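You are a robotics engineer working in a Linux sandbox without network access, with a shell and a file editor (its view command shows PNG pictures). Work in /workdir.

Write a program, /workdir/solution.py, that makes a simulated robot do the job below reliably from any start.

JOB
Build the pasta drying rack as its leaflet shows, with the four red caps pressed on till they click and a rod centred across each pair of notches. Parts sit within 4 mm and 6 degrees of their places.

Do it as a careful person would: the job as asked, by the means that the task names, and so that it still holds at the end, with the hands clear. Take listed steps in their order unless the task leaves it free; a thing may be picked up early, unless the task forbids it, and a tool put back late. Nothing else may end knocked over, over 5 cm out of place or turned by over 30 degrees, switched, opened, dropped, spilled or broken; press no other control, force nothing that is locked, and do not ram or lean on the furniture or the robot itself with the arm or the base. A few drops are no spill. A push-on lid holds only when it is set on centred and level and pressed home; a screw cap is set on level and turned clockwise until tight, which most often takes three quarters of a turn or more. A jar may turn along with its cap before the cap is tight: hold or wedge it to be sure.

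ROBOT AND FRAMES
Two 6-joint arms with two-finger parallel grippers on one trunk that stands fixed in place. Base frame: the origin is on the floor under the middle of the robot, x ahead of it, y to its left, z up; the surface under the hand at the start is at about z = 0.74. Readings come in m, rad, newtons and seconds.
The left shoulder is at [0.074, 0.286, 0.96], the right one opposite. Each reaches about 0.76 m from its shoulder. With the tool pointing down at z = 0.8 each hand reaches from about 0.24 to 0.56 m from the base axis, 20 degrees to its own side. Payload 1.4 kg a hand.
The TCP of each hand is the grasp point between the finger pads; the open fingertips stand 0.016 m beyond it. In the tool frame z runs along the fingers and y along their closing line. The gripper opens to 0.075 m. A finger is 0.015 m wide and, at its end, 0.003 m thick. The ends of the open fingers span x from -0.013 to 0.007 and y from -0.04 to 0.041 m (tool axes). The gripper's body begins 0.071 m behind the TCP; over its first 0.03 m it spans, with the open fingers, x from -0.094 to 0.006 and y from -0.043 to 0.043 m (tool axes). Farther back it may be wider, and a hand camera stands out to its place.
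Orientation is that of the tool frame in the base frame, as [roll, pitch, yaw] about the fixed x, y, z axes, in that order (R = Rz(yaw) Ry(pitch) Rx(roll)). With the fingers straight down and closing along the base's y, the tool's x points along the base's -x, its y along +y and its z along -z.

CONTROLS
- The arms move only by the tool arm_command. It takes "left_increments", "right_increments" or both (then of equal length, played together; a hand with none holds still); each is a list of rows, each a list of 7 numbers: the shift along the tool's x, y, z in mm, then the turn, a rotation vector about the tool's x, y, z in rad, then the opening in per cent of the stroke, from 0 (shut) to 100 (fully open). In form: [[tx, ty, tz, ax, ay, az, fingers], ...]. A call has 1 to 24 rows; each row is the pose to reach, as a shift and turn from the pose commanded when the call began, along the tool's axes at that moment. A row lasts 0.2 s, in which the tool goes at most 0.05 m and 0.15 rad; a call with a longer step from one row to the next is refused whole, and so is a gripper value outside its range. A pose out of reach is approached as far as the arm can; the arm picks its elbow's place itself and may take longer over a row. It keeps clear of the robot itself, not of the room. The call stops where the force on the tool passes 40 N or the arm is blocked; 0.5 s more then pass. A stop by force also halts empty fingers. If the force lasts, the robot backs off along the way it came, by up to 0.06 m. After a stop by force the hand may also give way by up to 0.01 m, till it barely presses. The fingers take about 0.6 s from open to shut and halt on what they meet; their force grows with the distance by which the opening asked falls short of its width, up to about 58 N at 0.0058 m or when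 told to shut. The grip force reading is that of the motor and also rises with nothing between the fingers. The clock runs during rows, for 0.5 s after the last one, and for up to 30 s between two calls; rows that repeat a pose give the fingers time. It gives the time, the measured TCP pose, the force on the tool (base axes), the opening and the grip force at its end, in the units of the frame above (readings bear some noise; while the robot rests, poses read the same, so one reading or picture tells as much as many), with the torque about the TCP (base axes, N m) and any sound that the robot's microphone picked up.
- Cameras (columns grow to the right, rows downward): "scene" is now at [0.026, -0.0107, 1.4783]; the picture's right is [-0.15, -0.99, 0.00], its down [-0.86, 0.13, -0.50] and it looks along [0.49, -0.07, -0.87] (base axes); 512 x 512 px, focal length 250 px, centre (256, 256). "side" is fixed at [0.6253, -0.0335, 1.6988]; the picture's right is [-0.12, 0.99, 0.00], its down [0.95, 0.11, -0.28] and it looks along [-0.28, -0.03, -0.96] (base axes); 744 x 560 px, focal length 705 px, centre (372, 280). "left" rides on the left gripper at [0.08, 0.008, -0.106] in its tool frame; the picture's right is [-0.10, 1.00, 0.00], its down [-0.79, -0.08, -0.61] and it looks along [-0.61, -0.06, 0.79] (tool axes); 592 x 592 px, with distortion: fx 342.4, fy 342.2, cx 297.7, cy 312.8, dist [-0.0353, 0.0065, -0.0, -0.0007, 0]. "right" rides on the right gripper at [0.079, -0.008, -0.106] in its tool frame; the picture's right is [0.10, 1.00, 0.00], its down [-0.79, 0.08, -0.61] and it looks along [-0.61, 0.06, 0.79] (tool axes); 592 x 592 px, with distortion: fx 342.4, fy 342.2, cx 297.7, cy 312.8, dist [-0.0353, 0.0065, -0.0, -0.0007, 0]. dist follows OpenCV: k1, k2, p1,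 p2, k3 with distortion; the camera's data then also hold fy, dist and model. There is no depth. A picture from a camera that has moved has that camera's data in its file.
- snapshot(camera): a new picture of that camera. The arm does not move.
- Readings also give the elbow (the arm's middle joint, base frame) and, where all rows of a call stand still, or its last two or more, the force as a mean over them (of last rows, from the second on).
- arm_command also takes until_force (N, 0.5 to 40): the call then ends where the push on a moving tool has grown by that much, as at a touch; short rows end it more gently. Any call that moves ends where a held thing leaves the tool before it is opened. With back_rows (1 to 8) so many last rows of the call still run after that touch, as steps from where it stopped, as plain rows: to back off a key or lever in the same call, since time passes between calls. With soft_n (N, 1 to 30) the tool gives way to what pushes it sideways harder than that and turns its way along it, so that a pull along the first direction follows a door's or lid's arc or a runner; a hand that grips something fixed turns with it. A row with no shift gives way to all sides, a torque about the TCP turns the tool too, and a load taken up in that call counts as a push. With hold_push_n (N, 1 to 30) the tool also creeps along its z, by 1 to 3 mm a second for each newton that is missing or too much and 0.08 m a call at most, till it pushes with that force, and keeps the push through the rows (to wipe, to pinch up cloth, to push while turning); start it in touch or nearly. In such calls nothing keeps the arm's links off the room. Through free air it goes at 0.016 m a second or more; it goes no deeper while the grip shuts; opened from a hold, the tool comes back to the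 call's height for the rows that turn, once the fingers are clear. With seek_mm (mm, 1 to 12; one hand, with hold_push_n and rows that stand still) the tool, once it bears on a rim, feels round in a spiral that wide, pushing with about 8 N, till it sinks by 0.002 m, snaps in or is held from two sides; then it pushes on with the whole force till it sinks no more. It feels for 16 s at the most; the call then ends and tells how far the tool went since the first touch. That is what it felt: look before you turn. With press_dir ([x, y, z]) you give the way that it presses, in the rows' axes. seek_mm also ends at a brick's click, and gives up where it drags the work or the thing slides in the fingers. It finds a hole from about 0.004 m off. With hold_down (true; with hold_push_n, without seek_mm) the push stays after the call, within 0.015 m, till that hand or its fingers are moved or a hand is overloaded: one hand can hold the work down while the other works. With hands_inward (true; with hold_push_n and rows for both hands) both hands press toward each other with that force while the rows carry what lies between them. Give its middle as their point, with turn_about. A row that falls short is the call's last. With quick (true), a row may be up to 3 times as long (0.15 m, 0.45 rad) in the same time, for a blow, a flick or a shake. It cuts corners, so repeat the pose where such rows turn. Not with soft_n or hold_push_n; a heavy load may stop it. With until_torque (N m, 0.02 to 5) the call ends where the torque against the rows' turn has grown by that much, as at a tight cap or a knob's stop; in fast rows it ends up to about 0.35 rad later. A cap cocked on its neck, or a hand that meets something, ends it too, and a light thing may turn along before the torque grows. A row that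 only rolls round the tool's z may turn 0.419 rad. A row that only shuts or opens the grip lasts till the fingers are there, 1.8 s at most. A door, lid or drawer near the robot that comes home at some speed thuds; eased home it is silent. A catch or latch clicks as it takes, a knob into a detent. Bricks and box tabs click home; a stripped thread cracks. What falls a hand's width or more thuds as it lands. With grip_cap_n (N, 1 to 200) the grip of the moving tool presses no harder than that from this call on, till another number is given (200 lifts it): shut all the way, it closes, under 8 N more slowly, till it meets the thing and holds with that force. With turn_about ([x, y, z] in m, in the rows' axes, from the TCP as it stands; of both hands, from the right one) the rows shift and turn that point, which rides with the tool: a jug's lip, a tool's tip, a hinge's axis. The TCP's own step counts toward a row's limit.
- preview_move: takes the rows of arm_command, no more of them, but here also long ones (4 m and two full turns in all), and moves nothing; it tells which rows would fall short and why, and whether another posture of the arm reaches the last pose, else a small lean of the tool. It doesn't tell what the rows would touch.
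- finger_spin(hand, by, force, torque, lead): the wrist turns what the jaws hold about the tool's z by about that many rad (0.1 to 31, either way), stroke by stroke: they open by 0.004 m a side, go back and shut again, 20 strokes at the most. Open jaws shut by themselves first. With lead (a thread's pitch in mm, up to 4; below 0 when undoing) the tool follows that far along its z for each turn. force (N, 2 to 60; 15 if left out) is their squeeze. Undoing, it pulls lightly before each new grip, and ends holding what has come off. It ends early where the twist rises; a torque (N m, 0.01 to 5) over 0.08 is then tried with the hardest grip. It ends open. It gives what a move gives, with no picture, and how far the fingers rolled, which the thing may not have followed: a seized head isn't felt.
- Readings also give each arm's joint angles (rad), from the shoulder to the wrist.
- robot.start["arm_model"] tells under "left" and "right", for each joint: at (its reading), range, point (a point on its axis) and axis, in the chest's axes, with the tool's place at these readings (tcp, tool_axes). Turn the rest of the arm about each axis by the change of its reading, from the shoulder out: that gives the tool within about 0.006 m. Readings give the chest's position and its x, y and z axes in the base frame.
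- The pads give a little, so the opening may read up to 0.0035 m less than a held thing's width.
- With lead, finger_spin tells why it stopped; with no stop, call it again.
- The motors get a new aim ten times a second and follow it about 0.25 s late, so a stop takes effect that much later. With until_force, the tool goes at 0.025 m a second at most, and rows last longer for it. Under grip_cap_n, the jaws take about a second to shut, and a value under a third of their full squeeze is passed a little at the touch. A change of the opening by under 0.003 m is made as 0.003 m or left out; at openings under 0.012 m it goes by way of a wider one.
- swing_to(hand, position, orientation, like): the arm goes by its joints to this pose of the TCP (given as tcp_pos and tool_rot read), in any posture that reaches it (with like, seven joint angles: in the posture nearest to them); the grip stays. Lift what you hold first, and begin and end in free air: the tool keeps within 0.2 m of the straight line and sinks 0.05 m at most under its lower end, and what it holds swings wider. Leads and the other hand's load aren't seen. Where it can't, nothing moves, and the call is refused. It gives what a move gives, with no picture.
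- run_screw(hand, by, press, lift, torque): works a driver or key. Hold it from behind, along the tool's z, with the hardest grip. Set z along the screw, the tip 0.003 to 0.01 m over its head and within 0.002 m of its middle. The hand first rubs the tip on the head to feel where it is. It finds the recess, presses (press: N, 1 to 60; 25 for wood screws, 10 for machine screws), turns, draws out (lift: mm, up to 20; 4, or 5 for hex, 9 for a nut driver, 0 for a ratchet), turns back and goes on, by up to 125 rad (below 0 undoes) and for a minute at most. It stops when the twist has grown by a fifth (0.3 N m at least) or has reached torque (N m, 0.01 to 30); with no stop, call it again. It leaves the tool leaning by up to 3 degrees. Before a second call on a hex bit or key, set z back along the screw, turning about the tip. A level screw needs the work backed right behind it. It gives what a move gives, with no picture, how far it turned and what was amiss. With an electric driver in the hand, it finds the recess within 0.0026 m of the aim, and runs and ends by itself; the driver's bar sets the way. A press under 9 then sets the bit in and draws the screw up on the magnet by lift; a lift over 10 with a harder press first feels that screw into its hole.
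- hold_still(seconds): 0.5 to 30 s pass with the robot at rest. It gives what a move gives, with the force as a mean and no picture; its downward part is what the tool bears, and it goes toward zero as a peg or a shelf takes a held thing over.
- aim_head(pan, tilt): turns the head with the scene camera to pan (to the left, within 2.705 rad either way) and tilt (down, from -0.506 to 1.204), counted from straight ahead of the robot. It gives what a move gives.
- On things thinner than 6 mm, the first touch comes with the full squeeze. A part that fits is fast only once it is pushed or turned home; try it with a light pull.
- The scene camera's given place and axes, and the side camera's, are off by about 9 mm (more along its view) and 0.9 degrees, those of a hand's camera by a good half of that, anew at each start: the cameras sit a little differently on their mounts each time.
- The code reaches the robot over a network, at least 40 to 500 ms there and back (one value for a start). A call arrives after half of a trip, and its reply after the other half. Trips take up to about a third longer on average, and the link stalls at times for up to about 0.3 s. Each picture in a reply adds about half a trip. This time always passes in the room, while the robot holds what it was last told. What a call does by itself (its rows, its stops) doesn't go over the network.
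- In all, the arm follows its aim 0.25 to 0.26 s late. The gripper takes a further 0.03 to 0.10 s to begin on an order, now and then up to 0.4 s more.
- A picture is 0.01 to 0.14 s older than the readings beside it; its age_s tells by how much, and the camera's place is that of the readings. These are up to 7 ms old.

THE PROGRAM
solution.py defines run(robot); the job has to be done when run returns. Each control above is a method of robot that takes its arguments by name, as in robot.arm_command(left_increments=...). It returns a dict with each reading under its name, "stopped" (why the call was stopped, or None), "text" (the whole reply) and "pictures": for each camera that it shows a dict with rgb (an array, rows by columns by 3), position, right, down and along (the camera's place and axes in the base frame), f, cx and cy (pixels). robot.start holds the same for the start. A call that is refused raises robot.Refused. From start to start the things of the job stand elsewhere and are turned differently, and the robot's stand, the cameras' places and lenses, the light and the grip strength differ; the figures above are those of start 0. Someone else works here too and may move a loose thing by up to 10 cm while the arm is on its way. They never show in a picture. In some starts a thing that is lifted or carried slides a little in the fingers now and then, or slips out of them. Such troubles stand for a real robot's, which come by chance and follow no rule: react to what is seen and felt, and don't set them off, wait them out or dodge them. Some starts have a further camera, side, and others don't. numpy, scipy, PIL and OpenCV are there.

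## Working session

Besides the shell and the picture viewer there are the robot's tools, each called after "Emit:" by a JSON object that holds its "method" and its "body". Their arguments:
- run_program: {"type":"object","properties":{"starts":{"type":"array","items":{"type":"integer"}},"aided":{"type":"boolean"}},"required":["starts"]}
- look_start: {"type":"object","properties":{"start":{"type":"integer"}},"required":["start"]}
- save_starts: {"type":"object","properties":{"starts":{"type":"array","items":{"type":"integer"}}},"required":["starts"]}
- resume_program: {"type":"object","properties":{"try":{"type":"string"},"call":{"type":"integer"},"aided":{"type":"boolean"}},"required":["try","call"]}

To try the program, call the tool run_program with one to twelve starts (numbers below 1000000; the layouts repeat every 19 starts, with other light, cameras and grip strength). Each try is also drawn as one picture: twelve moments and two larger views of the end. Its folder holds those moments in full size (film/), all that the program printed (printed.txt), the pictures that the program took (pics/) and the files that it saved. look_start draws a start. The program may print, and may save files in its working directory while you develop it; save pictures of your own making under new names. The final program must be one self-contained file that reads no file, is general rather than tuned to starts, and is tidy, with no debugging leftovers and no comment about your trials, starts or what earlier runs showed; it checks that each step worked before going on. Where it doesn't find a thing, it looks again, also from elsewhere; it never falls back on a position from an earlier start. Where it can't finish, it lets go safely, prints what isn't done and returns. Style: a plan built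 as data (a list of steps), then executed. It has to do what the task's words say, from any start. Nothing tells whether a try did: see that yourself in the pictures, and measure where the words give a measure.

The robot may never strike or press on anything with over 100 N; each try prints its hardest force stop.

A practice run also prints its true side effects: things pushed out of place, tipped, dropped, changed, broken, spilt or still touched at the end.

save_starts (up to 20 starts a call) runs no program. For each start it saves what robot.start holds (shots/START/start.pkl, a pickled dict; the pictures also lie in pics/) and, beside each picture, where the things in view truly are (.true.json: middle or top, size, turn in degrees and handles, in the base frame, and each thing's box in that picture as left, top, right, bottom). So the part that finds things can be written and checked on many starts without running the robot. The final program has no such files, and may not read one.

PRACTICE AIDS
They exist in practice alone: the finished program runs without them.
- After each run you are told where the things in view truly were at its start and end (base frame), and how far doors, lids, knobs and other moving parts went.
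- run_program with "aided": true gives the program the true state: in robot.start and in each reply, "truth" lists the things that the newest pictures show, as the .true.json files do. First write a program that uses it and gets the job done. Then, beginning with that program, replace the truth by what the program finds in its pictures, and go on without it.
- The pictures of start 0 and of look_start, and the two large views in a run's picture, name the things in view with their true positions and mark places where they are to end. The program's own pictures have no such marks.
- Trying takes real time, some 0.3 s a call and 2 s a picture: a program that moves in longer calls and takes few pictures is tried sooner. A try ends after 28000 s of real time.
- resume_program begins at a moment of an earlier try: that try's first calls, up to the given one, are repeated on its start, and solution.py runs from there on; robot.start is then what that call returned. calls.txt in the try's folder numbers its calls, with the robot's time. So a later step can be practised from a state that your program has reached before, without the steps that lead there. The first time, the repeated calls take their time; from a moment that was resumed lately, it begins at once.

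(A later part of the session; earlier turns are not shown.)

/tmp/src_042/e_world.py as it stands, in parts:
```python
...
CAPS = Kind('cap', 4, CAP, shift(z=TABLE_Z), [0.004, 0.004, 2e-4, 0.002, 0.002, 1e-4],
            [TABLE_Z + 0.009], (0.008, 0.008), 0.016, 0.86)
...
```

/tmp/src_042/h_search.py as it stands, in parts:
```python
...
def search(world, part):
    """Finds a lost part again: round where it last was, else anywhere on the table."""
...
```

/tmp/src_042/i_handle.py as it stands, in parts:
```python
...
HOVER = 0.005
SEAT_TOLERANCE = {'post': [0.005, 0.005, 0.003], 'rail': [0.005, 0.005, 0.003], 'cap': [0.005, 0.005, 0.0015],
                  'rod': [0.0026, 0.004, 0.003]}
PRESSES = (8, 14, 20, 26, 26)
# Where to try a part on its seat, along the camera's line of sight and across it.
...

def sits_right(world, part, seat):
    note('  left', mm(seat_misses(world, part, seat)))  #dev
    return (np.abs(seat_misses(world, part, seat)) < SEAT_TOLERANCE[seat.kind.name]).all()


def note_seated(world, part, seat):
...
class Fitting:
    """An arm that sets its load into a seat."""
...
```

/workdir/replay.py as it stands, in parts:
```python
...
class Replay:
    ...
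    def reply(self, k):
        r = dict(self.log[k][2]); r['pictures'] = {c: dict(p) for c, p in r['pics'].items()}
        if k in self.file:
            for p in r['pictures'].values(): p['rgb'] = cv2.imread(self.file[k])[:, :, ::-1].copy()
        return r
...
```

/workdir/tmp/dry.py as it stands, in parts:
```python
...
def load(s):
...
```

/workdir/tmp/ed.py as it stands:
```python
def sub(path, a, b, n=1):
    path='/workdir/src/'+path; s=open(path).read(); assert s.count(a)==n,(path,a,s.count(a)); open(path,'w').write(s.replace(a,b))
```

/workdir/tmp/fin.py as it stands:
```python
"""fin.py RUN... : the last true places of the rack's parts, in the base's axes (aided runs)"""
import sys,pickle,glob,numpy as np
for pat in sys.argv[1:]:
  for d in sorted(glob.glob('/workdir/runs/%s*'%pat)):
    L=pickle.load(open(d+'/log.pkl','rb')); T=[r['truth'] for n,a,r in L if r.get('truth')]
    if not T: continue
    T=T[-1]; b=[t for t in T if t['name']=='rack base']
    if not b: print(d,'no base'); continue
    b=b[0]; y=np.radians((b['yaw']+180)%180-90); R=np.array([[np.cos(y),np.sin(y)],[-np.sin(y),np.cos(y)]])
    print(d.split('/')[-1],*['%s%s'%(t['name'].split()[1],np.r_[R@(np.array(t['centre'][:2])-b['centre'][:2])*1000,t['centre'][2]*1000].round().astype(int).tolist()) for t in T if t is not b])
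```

View /workdir/tmp/end2.png

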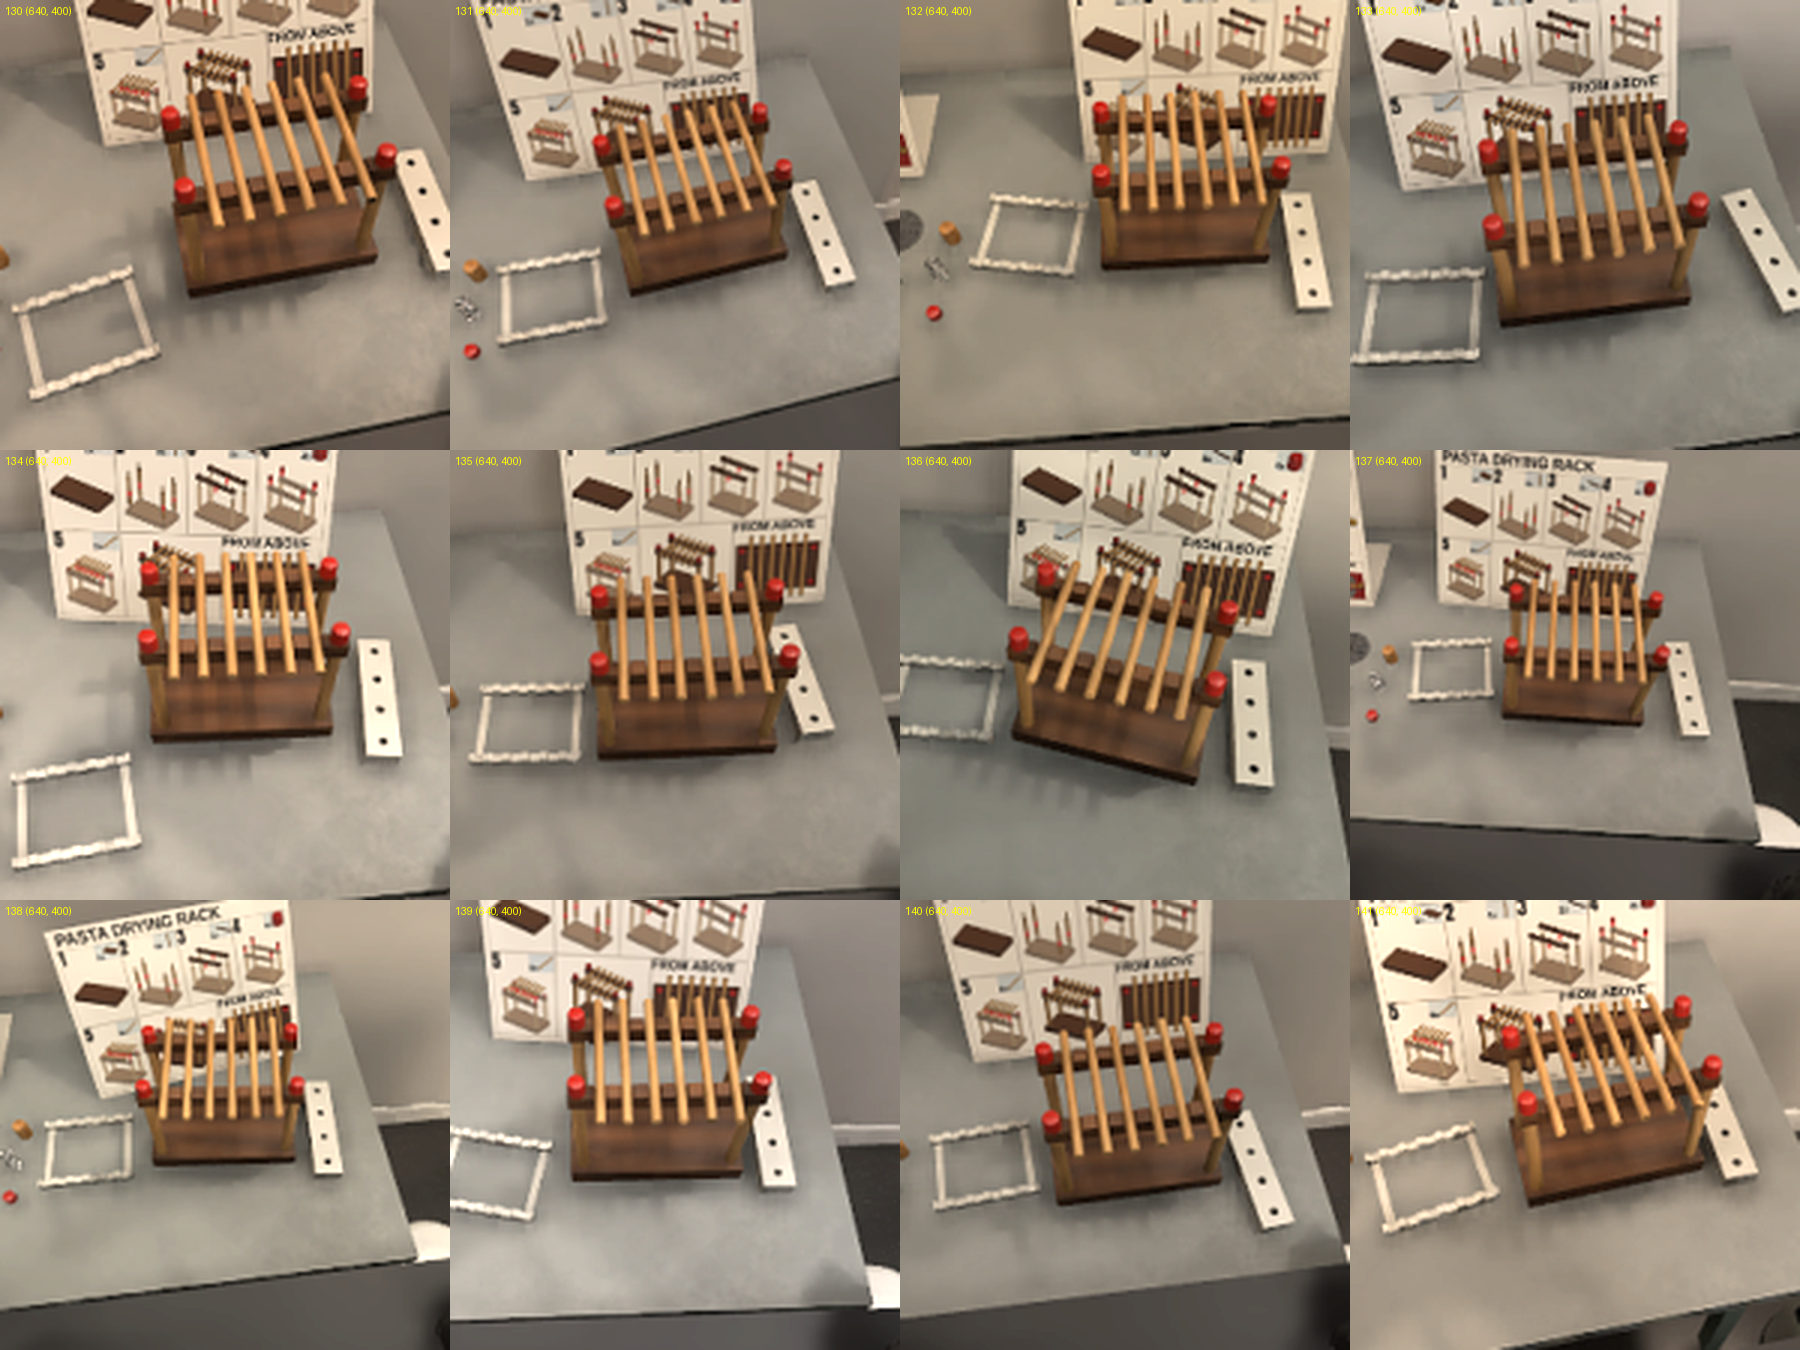

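```bash
cd /workdir; cat > tmp/m42.py <<'E'
import numpy as np
# base x,y,yaw ; rods (x,y)
D={130:((.473,-.136,-89),[(.473,-.054),(.473,-.087),(.473,-.12),(.474,-.153),(.473,-.185),(.474,-.219)]),
131:((.489,-.068,-88),[(.486,.014),(.486,-.018),(.489,-.052),(.491,-.084),(.49,-.118),(.491,-.151)]),
132:((.505,-.077,-90),[(.505,.006),(.505,-.028),(.505,-.094),(.506,-.06),(.504,-.16),(.506,-.127)]),
133:((.454,-.064,-90),[(.453,-.015),(.454,-.048),(.454,-.081),(.455,-.114),(.455,-.147),(.453,.019)]),
134:((.503,-.074,-93),[(.507,.008),(.506,-.025),(.504,-.058),(.502,-.09),(.5,-.124),(.499,-.157)]),
135:((.465,-.072,-90),[(.466,-.023),(.465,-.055),(.465,-.089),(.467,-.121),(.466,-.155),(.466,.011)]),
136:((.474,-.029,-101),[(.472,-.046),(.466,-.078),(.478,-.013),(.46,-.11),(.484,.02),(.491,.052)]),
137:((.459,-.073,-91),[(.458,-.023),(.459,-.057),(.458,-.09),(.456,-.123),(.457,-.155),(.46,.01)]),
138:((.472,-.035,-95),[(.472,-.051),(.473,-.019),(.466,-.118),(.467,-.085),(.476,.014),(.481,.048)]),
139:((.469,-.091,-91),[(.47,-.041),(.471,-.009),(.47,-.075),(.47,-.107),(.468,-.174),(.47,-.141)]),
140:((.406,-.087,-89),[(.405,-.038),(.405,-.07),(.407,-.104),(.409,-.136),(.408,-.17),(.404,-.004)]),
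141:((.507,-.14,-87),[(.505,-.058),(.504,-.091),(.508,-.157),(.51,-.189),(.512,-.222),(.506,-.123)])}
def show(D):
  for s,(b,r) in D.items():
    y=np.radians(b[2]+90); R=np.array([[np.cos(y),np.sin(y)],[-np.sin(y),np.cos(y)]])
    p=(np.array(r)-b[:2])@R.T*1000; p=p[p[:,1].argsort()]; p[:,1]-=33*(np.arange(6)-2.5)
    print(s,np.linalg.norm(p,axis=1).max().round(1),p[:,0].round(1))
if __name__=='__main__': show(D)
E
python3 tmp/m42.py; python3 - <<'E'
import pickle,glob,re,collections
for d in sorted(glob.glob('runs/04[01]_*'))+sorted(glob.glob('runs/03[5-8]_*')):
    try: L=pickle.load(open(d+'/log.pkl','rb'))
    except Exception as e: continue
    c=[(i,re.findall(r'[^\n.]*(?:snap|click)[^\n.]*',r['text'])) for i,(n,a,r) in enumerate(L) if isinstance(r,dict) and 'text' in r and n!='snapshot' and ('snap' in r['text'] or 'click' in r['text'])]
    print(d.split('/')[-1],len(c),end=' | ')
print(); print(c)
E
```

```text
130 1.5 [-0.4 -0.9  0.7  0.3  0.9  1.4]
131 1.5 [-0.9 -0.7  1.4  0.6 -1.3 -0.1]
132 1.1 [-1.  1.  0.  1.  0.  0.]
133 1.1 [ 1.  1.  0.  0. -1. -1.]
134 0.7 [ 0.3 -0.4 -0.2  0.2  0.4 -0.3]
135 2.1 [1. 2. 0. 0. 1. 1.]
136 1.7 [1.7 1.5 1.3 0.9 0.5 1.2]
137 2.2 [-0.6 -2.1 -0.7 -0.3 -1.9 -0.4]
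138 2.0 [ 1.3 -0.6  1.4 -0.4 -0.3  1.7]
139 1.9 [0.4 1.9 1.3 0.7 0.1 0.6]
140 2.2 [ 0.6  2.1  0.7 -0.7 -0.1 -0.6]
141 2.3 [ 0.7  0.4  0.1 -0.1 -0.4  2.3]
040_start100 4 | 040_start101 4 | 040_start102 4 | 040_start103 4 | 040_start104 4 | 040_start105 4 | 040_start106 4 | 040_start95 4 | 040_start96 4 | 040_start97 4 | 040_start98 4 | 040_start99 4 | 041_start102 4 | 041_start104 4 | 041_start107 4 | 041_start108 4 | 041_start109 4 | 041_start110 4 | 041_start111 4 | 041_start112 4 | 041_start113 4 | 041_start115 4 | 041_start124 4 | 041_start96 4 | 035_start82 0 | 036_start20 0 | 036_start21 0 | 036_start22 0 | 036_start23 0 | 036_start24 0 | 036_start25 0 | 036_start26 0 | 036_start27 0 | 037_start22 0 | 038_start28 3 | 038_start29 3 | 038_start30 3 | 038_start31 4 | 038_start32 4 | 038_start33 4 | 038_start34 4 | 038_start35 0 | 
[]
```

```bash
cd /workdir; for s in 28 29 30; do echo == $s; tail -3 runs/038_start$s/printed.txt | cut -c1-200; grep -c . runs/038_start$s/notes.txt; done; python3 - <<'E'
import pickle,glob,re,os
# every logged run that finished the plan: how many clicks
import collections
cnt=collections.Counter()
for d in sorted(glob.glob('runs/0[23]*_start*'))+sorted(glob.glob('runs/04[01]_*')):
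    if not os.path.exists(d+'/log.pkl') or not os.path.exists(d+'/notes.txt'): continue
    n=open(d+'/notes.txt').read()
    if '===== 0 ' not in n or '===== 13 ' not in n: continue
    L=pickle.load(open(d+'/log.pkl','rb'))
    c=sum(1 for n_,a,r in L if isinstance(r,dict) and 'text' in r and n_!='snapshot' and ('snap' in r['text'] or 'click' in r['text']))
    cnt[c]+=1
    if c!=4: print(d,c)
print(cnt)
E
awk '$2>550 && $2<1243' runs/042_start133/calls.txt | grep -c snapshot; ls runs/042_start133/pics/*.png | wc -l
```

```text
== 28
fit the near right cap: no arm can bring a cap there
fit the near right cap: no arm can bring a cap there
Not done: fit the near right cap; fit the rod 1; fit the rod 2; fit the rod 3; fit the rod 4; fit the rod 5; fit the rod 6; check the rack; take the hands away
493
== 29
fit the near right cap: no arm can bring a cap there
fit the near right cap: no arm can bring a cap there
Not done: fit the near right cap; fit the rod 1; fit the rod 2; fit the rod 3; fit the rod 4; fit the rod 5; fit the rod 6; check the rack; take the hands away
657
== 30
fit the near right cap: no arm can bring a cap there
fit the near right cap: no arm can bring a cap there
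Not done: fit the near right cap; fit the rod 1; fit the rod 2; fit the rod 3; fit the rod 4; fit the rod 5; fit the rod 6; check the rack; take the hands away
567
runs/022_start6 3
runs/031_start66 3
Counter({4: 74, 3: 2})
129
253
```

```bash
cd /workdir; python3 - <<'E'
import pickle,re
for d in ('runs/022_start6','runs/031_start66'):
    L=pickle.load(open(d+'/log.pkl','rb'))
    print(d)
    for i,(n,a,r) in enumerate(L):
        if isinstance(r,dict) and 'text' in r:
            m=[l for l in r['text'].splitlines() if re.search('sound|heard|snap |click|thud',l,re.I)]
            if m: print('  ',i,n,m)
    t=open(d+'/notes.txt').read()
    print('\n'.join(l[:170] for l in t.splitlines() if re.search(r'===== (9|10|11|12|13) |TROUBLE|press|click',l)))
E
python3 tmp/fin.py 022_start6 031_start66
```

```text
runs/022_start6
   421 arm_command ['heard: thud, thud']
   468 arm_command ['heard: snap']
   505 arm_command ['heard: snap']
   540 arm_command ['heard: snap']
[36] TROUBLE find the parts not every cap is seen
[148]   pressed 3 [6.8, 7.3, 13.8] [-3.7, -2.6, 5.4] []
[183]   pressed 3 [-0.7, 0.9, -1.4] [2.8, 0.5, 7.0] []
[214]   pressed 3 [-1.7, 0.0, -0.1] [-0.4, -0.2, 1.9] []
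[253]   pressed 3 [-0.5, -0.2, -0.5] [1.1, 0.7, 6.8] []
[297]   pressed 3 [-1.5, -0.1, -0.0] [-2.5, -2.2, -0.2] []
[354]   pressed 3 [-0.3, -0.5, 0.2] [-0.4, -0.4, 1.9] []
[360] ===== 9 fit the far left cap clock 527.2 cpu 128.5
[410]   pressed 5 [-12.7, 6.8, -9.8] [-2.2, 1.7, 0.6] []
[411]   pressed 8 [-18.3, 11.2, -24.0] [0.5, 0.3, 1.3] []
[412]   pressed 11 [-23.3, 14.7, -37.4] [-1.9, 0.6, 1.1] []
[413]   pressed 14 [-25.4, 15.5, -43.6] [-0.2, 1.0, 3.6] []
[414]   pressed 17 [-27.7, 17.2, -49.4] [-1.8, 0.5, 3.8] []
[415]   pressed 20 [-29.5, 17.9, -54.1] [-1.7, 2.5, 6.9] []
[416]   pressed 23 [-31.1, 18.8, -58.7] [-4.4, 2.8, 7.4] []
[417]   pressed 26 [-32.9, 19.8, -64.4] [-2.8, 0.8, 10.1] []
[423] ===== 10 fit the far right cap clock 602.4 cpu 142.1
[463]   pressed 5 [-0.8, -0.3, 1.7] [4.6, 0.9, 7.6] []
[464]   pressed 8 [-0.5, -0.1, 0.6] [3.9, 0.5, 10.2] []
[465]   pressed 11 [-1.7, -1.1, -0.3] [0.7, 0.2, 12.3] []
[466]   pressed 14 [-2.5, -1.2, -1.4] [-1.2, -0.8, 12.4] []
[467]   pressed 17 [-2.8, -0.5, -1.9] [0.0, 1.1, 16.6] []
[468]   pressed 20 [-4.9, -1.0, -3.8] [-1.6, -0.5, 18.3] ['heard: snap']
[469]   pressed 23 [-5.3, -1.3, -4.5] [-1.2, 0.2, 19.8] []
[475] ===== 11 fit the near left cap clock 672.2 cpu 156.9
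[501]   pressed 5 [-1.5, 0.2, 1.7] [3.6, 3.0, 6.2] []
[502]   pressed 8 [-2.0, 0.9, 0.1] [-1.9, -2.4, 6.9] []
[503]   pressed 11 [-1.2, -0.4, -0.6] [0.4, 0.5, 10.0] []
[504]   pressed 14 [-1.7, -0.6, -1.2] [-0.8, -0.3, 12.2] []
[505]   pressed 17 [-2.8, -1.6, -3.0] [-0.8, -0.6, 14.6] ['heard: snap']
[506]   pressed 20 [-3.2, -1.8, -3.8] [-0.2, 0.2, 18.7] []
[512] ===== 12 fit the near right cap clock 722.5 cpu 168.2
[538]   pressed 5 [2.5, 0.1, 0.9] [-0.7, -0.4, 8.4] []
[539]   pressed 8 [2.3, 1.1, 0.2] [-3.6, -1.1, 9.1] []
[540]   pressed 11 [-0.3, -0.3, -0.9] [-0.8, 1.2, 14.5] ['heard: snap']
[541]   pressed 14 [-0.7, 0.2, -1.4] [-0.3, 0.0, 16.9] []
[547] ===== 13 fit the rod 1 clock 772.2 cpu 181.1
[653] TROUBLE fit the rod 1 the rod does not go in
runs/031_start66
   478 arm_command ['heard: thud']
   607 arm_command ['heard: snap']
   642 arm_command ['heard: snap']
   675 arm_command ['heard: snap']
[113] TROUBLE fit the far right post dev drop
[142] TROUBLE fit the far right post something is in the way of the left hand
[351] TROUBLE fit the far rail dev drop
[461] ===== 9 fit the far left cap clock 678.1 cpu 137.6
[480] TROUBLE fit the far left cap dev drop
[567]   pressed 8 [-2.1, 1.0, 1.8] [-5.0, 3.6, 3.8] []
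[568]   pressed 14 [-3.3, 0.9, 0.2] [-4.2, 2.1, 10.5] []
[569]   pressed 20 [-3.3, 0.9, -1.5] [1.6, -1.1, 19.2] []
[570]   pressed 26 [-4.5, 1.1, -4.3] [-0.3, -0.1, 22.4] []
[571]   pressed 26 [-4.1, 0.9, -6.5] [-1.8, 1.5, 22.0] []
[575] ===== 10 fit the far right cap clock 958 cpu 278.8
[605]   pressed 8 [-0.9, -0.6, 0.3] [-0.8, 0.9, 7.3] []
[606]   pressed 14 [-1.9, -0.2, -0.8] [-1.9, -1.1, 11.7] []
[607]   pressed 20 [-3.7, -1.9, -3.0] [-1.9, -0.9, 16.0] ['heard: snap']
[611] ===== 11 fit the near left cap clock 1015 cpu 286.7
[640]   pressed 8 [-2.7, 0.9, 0.8] [4.9, 5.3, 9.6] []
[641]   pressed 14 [-3.2, -0.8, -1.3] [-0.2, -0.7, 11.3] []
[642]   pressed 20 [-2.7, -2.1, -3.8] [0.7, 2.2, 18.3] ['heard: snap']
[646] ===== 12 fit the near right cap clock 1066 cpu 294.7
[674]   pressed 8 [0.3, -0.4, 0.2] [2.0, -0.2, 10.8] []
[675]   pressed 14 [-1.2, 0.4, -1.9] [-1.9, -1.6, 15.0] ['heard: snap']
[679] ===== 13 fit the rod 1 clock 1116 cpu 302.6
[751] TROUBLE fit the rod 3 dev drop
[910] TROUBLE check the rack not in place: far left cap
[921] TROUBLE check the rack no arm can bring a cap there
[923] TROUBLE check the rack no arm can bring a cap there
[925] TROUBLE check the rack no arm can bring a cap there
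022_start6 post[143, 141, 749] post[54, -105, 850] post[-52, 110, 850] post[-50, -110, 850] rail[18, 4, 920] rail[-51, 1, 929] rod[-45, 313, 758] rod[-51, 287, 758] rod[-56, 261, 758] rod[-61, 235, 758] rod[3, -79, 940] rod[-71, 182, 758] cap[54, -99, 951] cap[-52, 112, 951] cap[-50, -109, 951]
031_start66 post[52, 110, 849] post[52, -110, 849] post[-52, 110, 849] post[-52, -110, 849] rail[52, 0, 929] rail[-52, 0, 929] rod[-2, 50, 935] rod[-1, 16, 935] rod[0, -16, 935] rod[-1, -83, 935] rod[-1, -50, 935] rod[-1, 82, 935] cap[52, -110, 951] cap[-52, 110, 951] cap[131, -120, 752]
```

```bash
cd /workdir; awk '/===== 9 /,/===== 10 /' runs/031_start66/notes.txt | cut -c1-220 | tail -42
```

```text
[535]   guess [667.4, -159.4, 778.5, -1760.0, 729.0, 1760.0] [671.6, -162.3, 781.8, -1737.9, 714.8, 1809.3] 0.1972
[535]   guess [670.5, -152.0, 778.5, -0.2, 0.0, 0.2] [677.5, -153.8, 779.1, 2185.6, 98.2, -2235.9] 0.2114
[535]   guess [667.4, -144.6, 778.5, 1760.0, 729.0, -1760.0] [667.0, -152.0, 778.7, 1731.9, 716.5, -1746.9] 0.1482
[535]   guess [660.0, -141.5, 778.5, 1209.2, 1209.2, -1209.2] [662.0, -147.8, 781.4, 1229.4, 1189.3, -1136.9] 0.1831
[535]   guess [652.6, -144.6, 778.5, 613.9, 1482.2, -613.9] [654.9, -150.0, 784.0, 552.3, 1519.6, -620.6] 0.1758
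[535] truth cap[-145.9, 70.2, -13.5]
[535]  choice left -0.61 [384.4, 345.0, 734.5] tilt 28 spin 0.00
[541]   miss [[-1.7, 0.7, 6.0]]
[543]   miss [[-0.4, 0.8, 1.0]]
[546]   at grasp [-1.7, 0.4, -0.8]
[547]   shut 19.8 [-1.0, 0.3, -0.5]
[549]   load False [-0.0, 0.0, 0.0, 0.0, 0.0, 0.0] opening 19.8
[554]   rack ooo..o.
[554]   load False [-0.0, 0.0, 0.0, 0.0, 0.0, 0.0] opening 19.8
[556]   rack oooo.o.
[556]   load False [-0.0, 0.0, 0.0, 0.0, 0.0, 0.0] opening 19.8
[556]   miss [[2.6, 0.2, 5.7], [2.6, 0.2, 5.7]]
[558]   rack oooo.o.
[558]   load False [-0.0, 0.0, 0.0, 0.0, 0.0, 0.0] opening 19.8
[558]   miss [[2.8, -0.5, 0.4], [2.8, -0.4, 0.4]]
[560]   rack oooo.o.
[560]   load False [-0.0, 0.0, 0.0, 0.0, 0.0, 0.0] opening 19.8
[560]   miss [[1.1, 0.9, -0.5], [1.1, 1.0, -0.5]]
[562]   rack oooo.o.
[562]   load False [-0.0, 0.0, 0.0, 0.0, 0.0, 0.0] opening 19.8
[562]   miss [[1.1, 0.9, -0.4], [1.1, 1.0, -0.4]]
[564]   rack oooo.o.
[564]   load False [-0.0, 0.0, 0.0, 0.0, 0.0, 0.0] opening 19.8
[564]   miss [[0.4, -0.4, 0.5], [0.4, -0.3, 0.5]]
[566]   rack oooo.oo
[566]   load True [-0.7, 0.0, 0.5, 4.3, -10.0, 3.3] opening 19.8
[566]   entered [[1.2, -1.4, 3.8], [1.0, -1.2, 3.8]]
[566] truth cap[0.9, 0.1, 104.4]
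[567]   pressed 8 [-2.1, 1.0, 1.8] [-5.0, 3.6, 3.8] []
[568]   pressed 14 [-3.3, 0.9, 0.2] [-4.2, 2.1, 10.5] []
[569]   pressed 20 [-3.3, 0.9, -1.5] [1.6, -1.1, 19.2] []
[570]   pressed 26 [-4.5, 1.1, -4.3] [-0.3, -0.1, 22.4] []
[571]   pressed 26 [-4.1, 0.9, -6.5] [-1.8, 1.5, 22.0] []
[575]   rack ooo..o.o
[575]   left [[2.6, -1.3, 1.3], [2.7, -1.3, 1.3]]
[575] truth cap[3.1, -1.1, 102.3]
[575] ===== 10 fit the far right cap clock 958 cpu 278.8
```

```bash
cd /workdir; python3 - <<'E'
import pickle,glob,re,os,collections
cnt=collections.Counter(); ex=None; where=collections.Counter()
for d in sorted(glob.glob('runs/0[234]*_start*')):
    if not os.path.exists(d+'/log.pkl'): continue
    try: L=pickle.load(open(d+'/log.pkl','rb'))
    except Exception: continue
    for n,a,r in L:
        if isinstance(r,dict) and 'text' in r:
            if n=='snapshot': ex=r
            for l in r['text'].splitlines():
                if l.startswith('heard'): cnt[n,l[:40], str(r.get('heard'))[:30]]+=1
for k,v in cnt.most_common(): print(v,k)
print(ex['text'][:600]); print(ex.keys())
E
grep -n "clicked" src/*.py; grep -h "pressed.*snap" runs/03*/notes.txt runs/04[01]*/notes.txt | awk '{print $3}' | sort -n | uniq -c
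```

```text
327 ('arm_command', 'heard: snap', 'snap')
25 ('arm_command', 'heard: thud', 'thud')
4 ('arm_command', 'heard: thud, thud', 'thud, thud')
1 ('arm_command', 'heard: thud, thud, thud', 'thud, thud, thud')
taken
dict_keys(['stopped', 'text', 'taken', 'truth', 'pics'])
src/f_arm.py:28:        self.clicked = self.resting = False
src/f_arm.py:58:        self.clicked |= 'snap' in reply['text'] or 'click' in reply['text']
src/i_handle.py:20:    arm.load, arm.clicked, part.origin = part, False, part.pose
src/i_handle.py:270:        return has_entered(self.world, self.part, self.seat) or self.part.kind is CAPS and self.arm.clicked
src/i_handle.py:350:            if arm.clicked:
src/i_handle.py:361:        clicked = part.kind is CAPS and arm.clicked
src/i_handle.py:369:        if not see_rack(world, arm.picture(), part).get(part) and not clicked:
src/i_handle.py:372:        if not sits_right(world, part, self.seat) and not clicked:
src/x_dev.py:48:        for a in world.arms.values(): a.__dict__.setdefault('clicked', False); a.__dict__.setdefault('snags', [])
     87 14
    123 20
```

```bash
cd /workdir; sed -n 36,62p src/x_dev.py; cat src/zz_dev.py; sed -n 340,380p src/i_handle.py; grep -n -B2 -A8 "^class Part" src/e_world.py
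```

```text
    g = globals(); out = {k: v for k, v in g.items() if isinstance(v, (Shape, Kind, Seat)) or (isinstance(v, type) and v.__module__ == Shape.__module__)}
    out.update({'SEAT%d' % k: s for k, s in enumerate(SEATS)}); out.update({'FINGER%d' % s: FINGERS[s] for s in FINGERS}); return out
def flush(robot):
    if robot.offline: return
    open('notes.txt', 'w').write('\n'.join(NOTES) + '\n'); pickle.dump(robot.log, open('log.pkl', 'wb'))
class Halt(BaseException): pass
def checkpoint(robot, world, number, step):
    names = named()
    if world is None:
        class U(pickle.Unpickler):
            def persistent_load(self, k): return robot if k == 'robot' else names[k]
        world, count = U(open(RESUME[0], 'rb')).load(); robot.count = count
        for a in world.arms.values(): a.__dict__.setdefault('clicked', False); a.__dict__.setdefault('snags', [])
        for p in world.parts: p.__dict__.setdefault('fallen', p.__dict__.get('dropped', False))
        for shape, _ in world.furniture: shape.corners = np.vstack([s.corners for s in shape.solids])
    DROP.update(step=number, carried=0.0)
    note('=====', number, step.text if step else 'end', 'clock', [l[2]['clock'] for l in robot.log if 'clock' in l[2]][-1], 'cpu', time.process_time())
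    if not robot.offline:
        ids = {id(v): k for k, v in names.items()}; ids[id(robot)] = 'robot'
        class P(pickle.Pickler):
            def persistent_id(self, o): return ids.get(id(o))
        with open('state%02d.pkl' % number, 'wb') as f: P(f).dump((world, robot.count))
    flush(robot)
    if number >= STOP_AT: raise Halt()
    return world

def truth_check(world, parts=None):

real_run = run
def run(robot):
    try:
        real_run(robot)
    except Halt:
        pass
    except Exception:
        note(traceback.format_exc()); print(traceback.format_exc()[-700:])
    flush(Recorder.current)

SWING = []
real_command = Arm.command
def command(self, aims):
    if not DROP_IN or self.load is None or self.grip > 0: return real_command(self, aims)
    if 'plan' not in DROP:
        rng = np.random.default_rng(int(1e6 * np.abs(Recorder.current.start['left_joint angles']).sum()))
        DROP['plan'] = {int(rng.integers(a, b + 1)): d or rng.uniform(0.03, 0.42) for a, b, d in DROP_IN}; note('drop plan', DROP['plan'])
    aims, last = list(aims), self.aim
    for k, aim in enumerate(aims):
        DROP['carried'] += np.linalg.norm((links(self.hand, aim)[-1] - links(self.hand, last)[-1])[:3, 3]); last = aim
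        if DROP['carried'] > DROP['plan'].get(DROP['step'], 99):
            del DROP['plan'][DROP['step']]
            self.grip = 0.0
            if k: real_command(self, aims[:k])
            if SWING:
                force, rows = SWING.pop(0)
                for cap, n in ((force, rows), (200, 3)):
                    self.take_reading(self.robot.arm_command(**{self.hand + '_increments': [[0] * 7] * n}, grip_cap_n=cap))
                note('SWING', force, rows, self.opening); return real_command(self, aims[k:])
            self.grip = self.opening + 0.008; real_command(self, (aims[k:] + 3 * aims[-1:])[:4]); self.grip = 0; real_command(self, [self.aim] * 5)
            note('DROP', self.load.kind.name, mm(self.load.pose[:3, 3]), 'opening', self.opening)
            self.swing(self.q)
            raise Trouble('dev drop')
    real_command(self, aims)
Arm.command = command
            self.lower(max(self.height() - 0.012, floor))
            if self.height() < floor + 0.007:
                self.look()
            note('  sunk', mm(self.misses()))  #dev

    def press_on(self):
        """Presses the load straight down with growing force till it clicks."""
        arm = self.arm
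        lead = np.clip(arm.aim - arm.q, *arm.lags)
        for force in PRESSES:
            if arm.clicked:
                break
            aim = arm.readings_for(self.goal(max(self.height() - 0.002, -0.001)))
            with suppress(Trouble):
                arm.command([aim + lead + arm.yield_to(force, self.part.pose[:3, 3])])
            note('  pressed', force, mm(arm.pose[:3, 3] - self.goal(0)[:3, 3]), Recorder.current.last[arm.hand + '_force'], [l for l in Recorder.current.last['text'].splitlines() if not l.startswith(('left', 'right', 'clock', 'chest', 'head'))])  #dev

    def finish(self):
        """Brings the entered load home, lets go, and looks whether it has stayed in its seat."""
        arm, part, world = self.arm, self.part, self.world
        (self.press_on if part.kind is CAPS else self.sink)()
        clicked = part.kind is CAPS and arm.clicked
        if part.kind is not RODS:
            arm.relax()
        part.hand_over(world.base, RELEASE)
        let_go(arm)
        allow_play(world)
        if part.kind is RODS and self.is_in():
            tie_down(world, part, self.seat)
        if not see_rack(world, arm.picture(), part).get(part) and not clicked:
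            world.lose(part)
            raise Trouble(f'the {part.kind.name} is not seen in its seat')
        if not sits_right(world, part, self.seat) and not clicked:
            raise Trouble(f'the {part.kind.name} does not sit right')
        note_seated(world, part, self.seat)
6-
7-
8:class Part(Frame):
9-    """A part of the rack. Its seat is the place in the rack that it has been put in, if any, and its origin the pose
10-    that it was last picked up from."""
11-
12-    def __init__(self, belief, kind, local, sigma):
13-        super().__init__(belief, None, local, sigma)
14-        self.kind, self.shape, self.seat, self.origin, self.fallen = kind, kind.shape, None, local, False
15-
16-
```

```bash
cd /workdir/tmp; python3 - <<'E'
from ed import sub
sub('e_world.py', """        self.kind, self.shape, self.seat, self.origin, self.fallen = kind, kind.shape, None, local, False
""", """        self.kind, self.shape, self.seat, self.origin = kind, kind.shape, None, local
        self.fallen = self.clicked = False
""")
sub('f_arm.py', "        self.clicked = self.resting = False\n", "        self.resting = False\n")
sub('f_arm.py', """        self.clicked |= 'snap' in reply['text'] or 'click' in reply['text']
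""", """        if self.load and self.load.kind is CAPS:
            self.load.clicked |= 'snap' in reply['text'] or 'click' in reply['text']
""")
sub('i_handle.py', "arm.load, arm.clicked, part.origin = part, False, part.pose", "arm.load, part.clicked, part.origin = part, False, part.pose")
sub('i_handle.py', " or self.part.kind is CAPS and self.arm.clicked", " or self.part.clicked")
sub('i_handle.py', "            if arm.clicked:\n", "            if self.part.clicked:\n")
sub('i_handle.py', "        clicked = part.kind is CAPS and arm.clicked\n", "")
sub('i_handle.py', ".get(part) and not clicked:", ".get(part) and not part.clicked:")
sub('i_handle.py', "        if not sits_right(world, part, self.seat) and not clicked:\n", "        if not sits_right(world, part, self.seat):\n")
sub('i_handle.py', """SEAT_TOLERANCE = {'post': [0.005, 0.005, 0.003], 'rail': [0.005, 0.005, 0.003], 'cap': [0.005, 0.005, 0.0015],
                  'rod': [0.0026, 0.004, 0.003]}
""", """SEAT_TOLERANCE = {'post': [0.005, 0.005, 0.003], 'rail': [0.005, 0.005, 0.003], 'rod': [0.0026, 0.004, 0.003]}
""")
sub('i_handle.py', """def sits_right(world, part, seat):
""", """def sits_right(world, part, seat):
    \"\"\"Whether a part is home in its seat. A cap is so only once it has clicked.\"\"\"
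    if part.kind is CAPS:
        return part.clicked
""")
sub('x_dev.py', "for p in world.parts: p.__dict__.setdefault('fallen', p.__dict__.get('dropped', False))", "for p in world.parts: p.__dict__.setdefault('fallen', p.__dict__.get('dropped', False)); p.__dict__.setdefault('clicked', p.kind is CAPS and bool(p.seat))")
E
cat >> ../src/zz_dev.py <<'E'

WEAK = False
real_press = Fitting.press_on
def press_on(self):
    global PRESSES
    full = PRESSES
    if WEAK and not getattr(self.part, 'tried', False): PRESSES = (3,); self.part.tried = True
    try: real_press(self)
    finally: PRESSES = full
Fitting.press_on = press_on
E
cd ..; python3 build.py resume=041_start107:9 stop=13; sed -i 's/^WEAK = False/WEAK = True/' solution.py
```

```text
['[435] ===== 9 fit the far left cap clock 591 cpu 154\n']
2430 lines
```

Emit:
{"method": "resume_program", "body": {"try": "041_start107", "call": 435, "aided": true}}

```text
start 107: the program ran to its end; ended at 932 s after 232 calls; force stops 0; side effects: none; picture: runs/043_start107/film.png
truly, at the start (base frame, m): rack base middle [0.432, -0.034, 0.754], turned -89.0 degrees; rack post middle [0.37, -0.227, 0.848], turned -85.0 degrees; rack post middle [0.422, -0.223, 0.848], turned -85.0 degrees; rack post middle [0.474, -0.219, 0.848], turned -85.0 degrees; rack post middle [0.526, -0.215, 0.848], turned -85.0 degrees; notched rail middle [0.318, -0.025, 0.751], turned -85.0 degrees; notched rail middle [0.221, -0.008, 0.751], turned -80.0 degrees; drying rod middle [0.345, 0.291, 0.758], turned -94.0 degrees; drying rod middle [0.343, 0.264, 0.758], turned -94.0 degrees; drying rod middle [0.341, 0.237, 0.758], turned -94.0 degrees; drying rod middle [0.339, 0.21, 0.758], turned -94.0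 degrees; drying rod middle [0.337, 0.183, 0.758], turned -94.0 degrees; drying rod middle [0.335, 0.156, 0.758], turned -94.0 degrees; post cap middle [0.205, -0.207, 0.75], turned 5.0 degrees; post cap middle [0.545, -0.051, 0.75], turned -143.0 degrees; post cap middle [0.305, -0.288, 0.75], turned 130.0 degrees
truly, at the end (base frame, m): rack base middle [0.432, -0.034, 0.754], turned -89.0 degrees; rack post middle [0.482, 0.077, 0.849], turned -55.0 degrees; rack post middle [0.486, -0.143, 0.849], turned -85.0 degrees; rack post middle [0.378, 0.075, 0.849], turned -45.0 degrees; rack post middle [0.382, -0.145, 0.849], turned -65.0 degrees; notched rail middle [0.484, -0.034, 0.929], turned -89.0 degrees; notched rail middle [0.379, -0.035, 0.929], turned -89.0 degrees; drying rod middle [0.345, 0.291, 0.758], turned -94.0 degrees; drying rod middle [0.343, 0.264, 0.758], turned -94.0 degrees; drying rod middle [0.341, 0.237, 0.758], turned -94.0 degrees; drying rod middle [0.339, 0.21, 0.758], turned -94.0 degrees; drying rod middle [0.337, 0.183, 0.758], turned -94.0 degrees; drying rod middle [0.335, 0.156, 0.758], turned -94.0 degrees; post cap middle [0.382, -0.145, 0.951], turned -135.0 degrees; post cap middle [0.482, 0.077, 0.951], turned -21.0 degrees; post cap middle [0.486, -0.143, 0.951], turned 99.0 degrees
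fit the far left cap: the cap does not sit right
fit the far right cap: the cap does not sit right
fit the near left cap: the cap does not sit right
fit the near right cap: the cap does not sit right
```

```bash
cd /workdir; grep -E "=====|pressed|TROUBLE|left \[|choice|truth|shut" runs/043_start107/notes.txt | cut -c1-170; python3 build.py final; awk 'length>120' solution.py; grep -n "clicked" solution.py; cp solution.py /tmp/final_044.py; rm -rf /tmp/src_044; cp -r src /tmp/src_044
```

```text
[435] ===== 9 fit the far left cap clock 591.1 cpu 0.862
[435]  choice left -0.26 [262.4, 36.9, 739.8] tilt 24 spin 3.67
[448]   shut 20.7 [0.8, 0.3, -1.6]
[461] truth cap[0.1, 0.2, 0.5]
[462]   pressed 3 [-0.6, -0.0, 1.0] [-0.9, 1.0, 2.2] []
[466] TROUBLE fit the far left cap the cap does not sit right
[468]  choice left -0.38 [482.8, 80.0, 941.2] tilt 28 spin 3.49
[482]   shut 20 [0.5, -0.3, -1.5]
[483]   pressed 8 [-1.1, 2.3, 0.7] [4.0, -1.9, 9.1] []
[484]   pressed 14 [-2.5, 1.6, -1.6] [3.4, -1.4, 15.4] ['heard: snap']
[488] truth cap[0.8, 0.2, -0.4]
[488] ===== 10 fit the far right cap clock 675.6 cpu 16.71
[488]  choice right -0.26 [307.5, -285.8, 740.5] tilt 20 spin 0.87
[501]   shut 20.4 [1.3, -0.2, 0.2]
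[516] truth cap[0.4, 0.3, 0.6]
[517]   pressed 3 [0.6, -0.2, 1.5] [3.3, 1.7, 4.2] []
[521] TROUBLE fit the far right cap the cap does not sit right
[523]  choice right -0.34 [487.6, -139.7, 941.2] tilt 24 spin 0.87
[533]   shut 20 [1.5, 0.4, 1.3]
[534]   pressed 8 [1.1, 1.6, -0.1] [-3.2, -1.5, 7.2] []
[535]   pressed 14 [-0.2, 1.5, -2.1] [-1.5, -1.1, 15.8] ['heard: snap']
[539] truth cap[0.6, 0.2, -0.4]
[539] ===== 11 fit the near left cap clock 753.5 cpu 30.26
[539]  choice left -0.33 [275.9, -193.8, 739.8] tilt 20 spin 4.36
[568]   shut 20.4 [2.6, -3.1, 1.1]
[586] truth cap[-103.6, -2.0, 2.8]
[587]   pressed 3 [2.3, -0.8, 1.7] [1.9, -2.2, 7.0] []
[591] TROUBLE fit the near left cap the cap does not sit right
[594]  choice left -0.24 [378.6, 77.3, 941.5] tilt 20 spin 4.36
[604]   shut 20 [0.3, 0.1, -1.6]
[605]   pressed 8 [0.2, -0.3, 0.5] [0.6, -0.5, 11.2] []
[606]   pressed 14 [-0.5, 0.4, -1.3] [-1.0, 0.3, 15.0] ['heard: snap']
[610] truth cap[0.8, -0.5, 101.7]
[610] ===== 12 fit the near right cap clock 846.1 cpu 46.44
[610]  choice right -0.92 [206.1, -205.4, 740.4] tilt -16 spin 0.87
[624]   shut 20.7 [0.6, 1.0, -0.6]
[642] truth cap[0.3, -0.3, 0.7]
[643]   pressed 3 [1.0, -0.6, 1.5] [-2.8, -0.8, 2.6] []
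[647] TROUBLE fit the near right cap the cap does not sit right
[649]  choice right -0.24 [383.0, -142.5, 942.0] tilt 20 spin 2.97
[660]   shut 20 [0.6, 0.7, 0.1]
[661]   pressed 8 [-0.3, -1.1, 1.3] [0.3, 0.8, 10.9] []
[662]   pressed 14 [-1.1, -1.2, 0.4] [1.2, 0.7, 15.3] []
[663]   pressed 20 [-3.1, -2.7, -2.1] [0.7, 1.8, 20.8] ['heard: snap']
[667] truth cap[0.4, 0.5, -0.3]
[667] ===== 13 fit the rod 1 clock 931.8 cpu 59.83
2262 lines
747:        self.fallen = self.clicked = False
1155:            self.load.clicked |= 'snap' in reply['text'] or 'click' in reply['text']
1680:    arm.load, part.clicked, part.origin = part, False, part.pose
1873:    """Whether a part is home in its seat. A cap is so only once it has clicked."""
1875:        return part.clicked
1917:        return has_entered(self.world, self.part, self.seat) or self.part.clicked
1993:            if self.part.clicked:
2010:        if not see_rack(world, arm.picture(), part).get(part) and not part.clicked:
```

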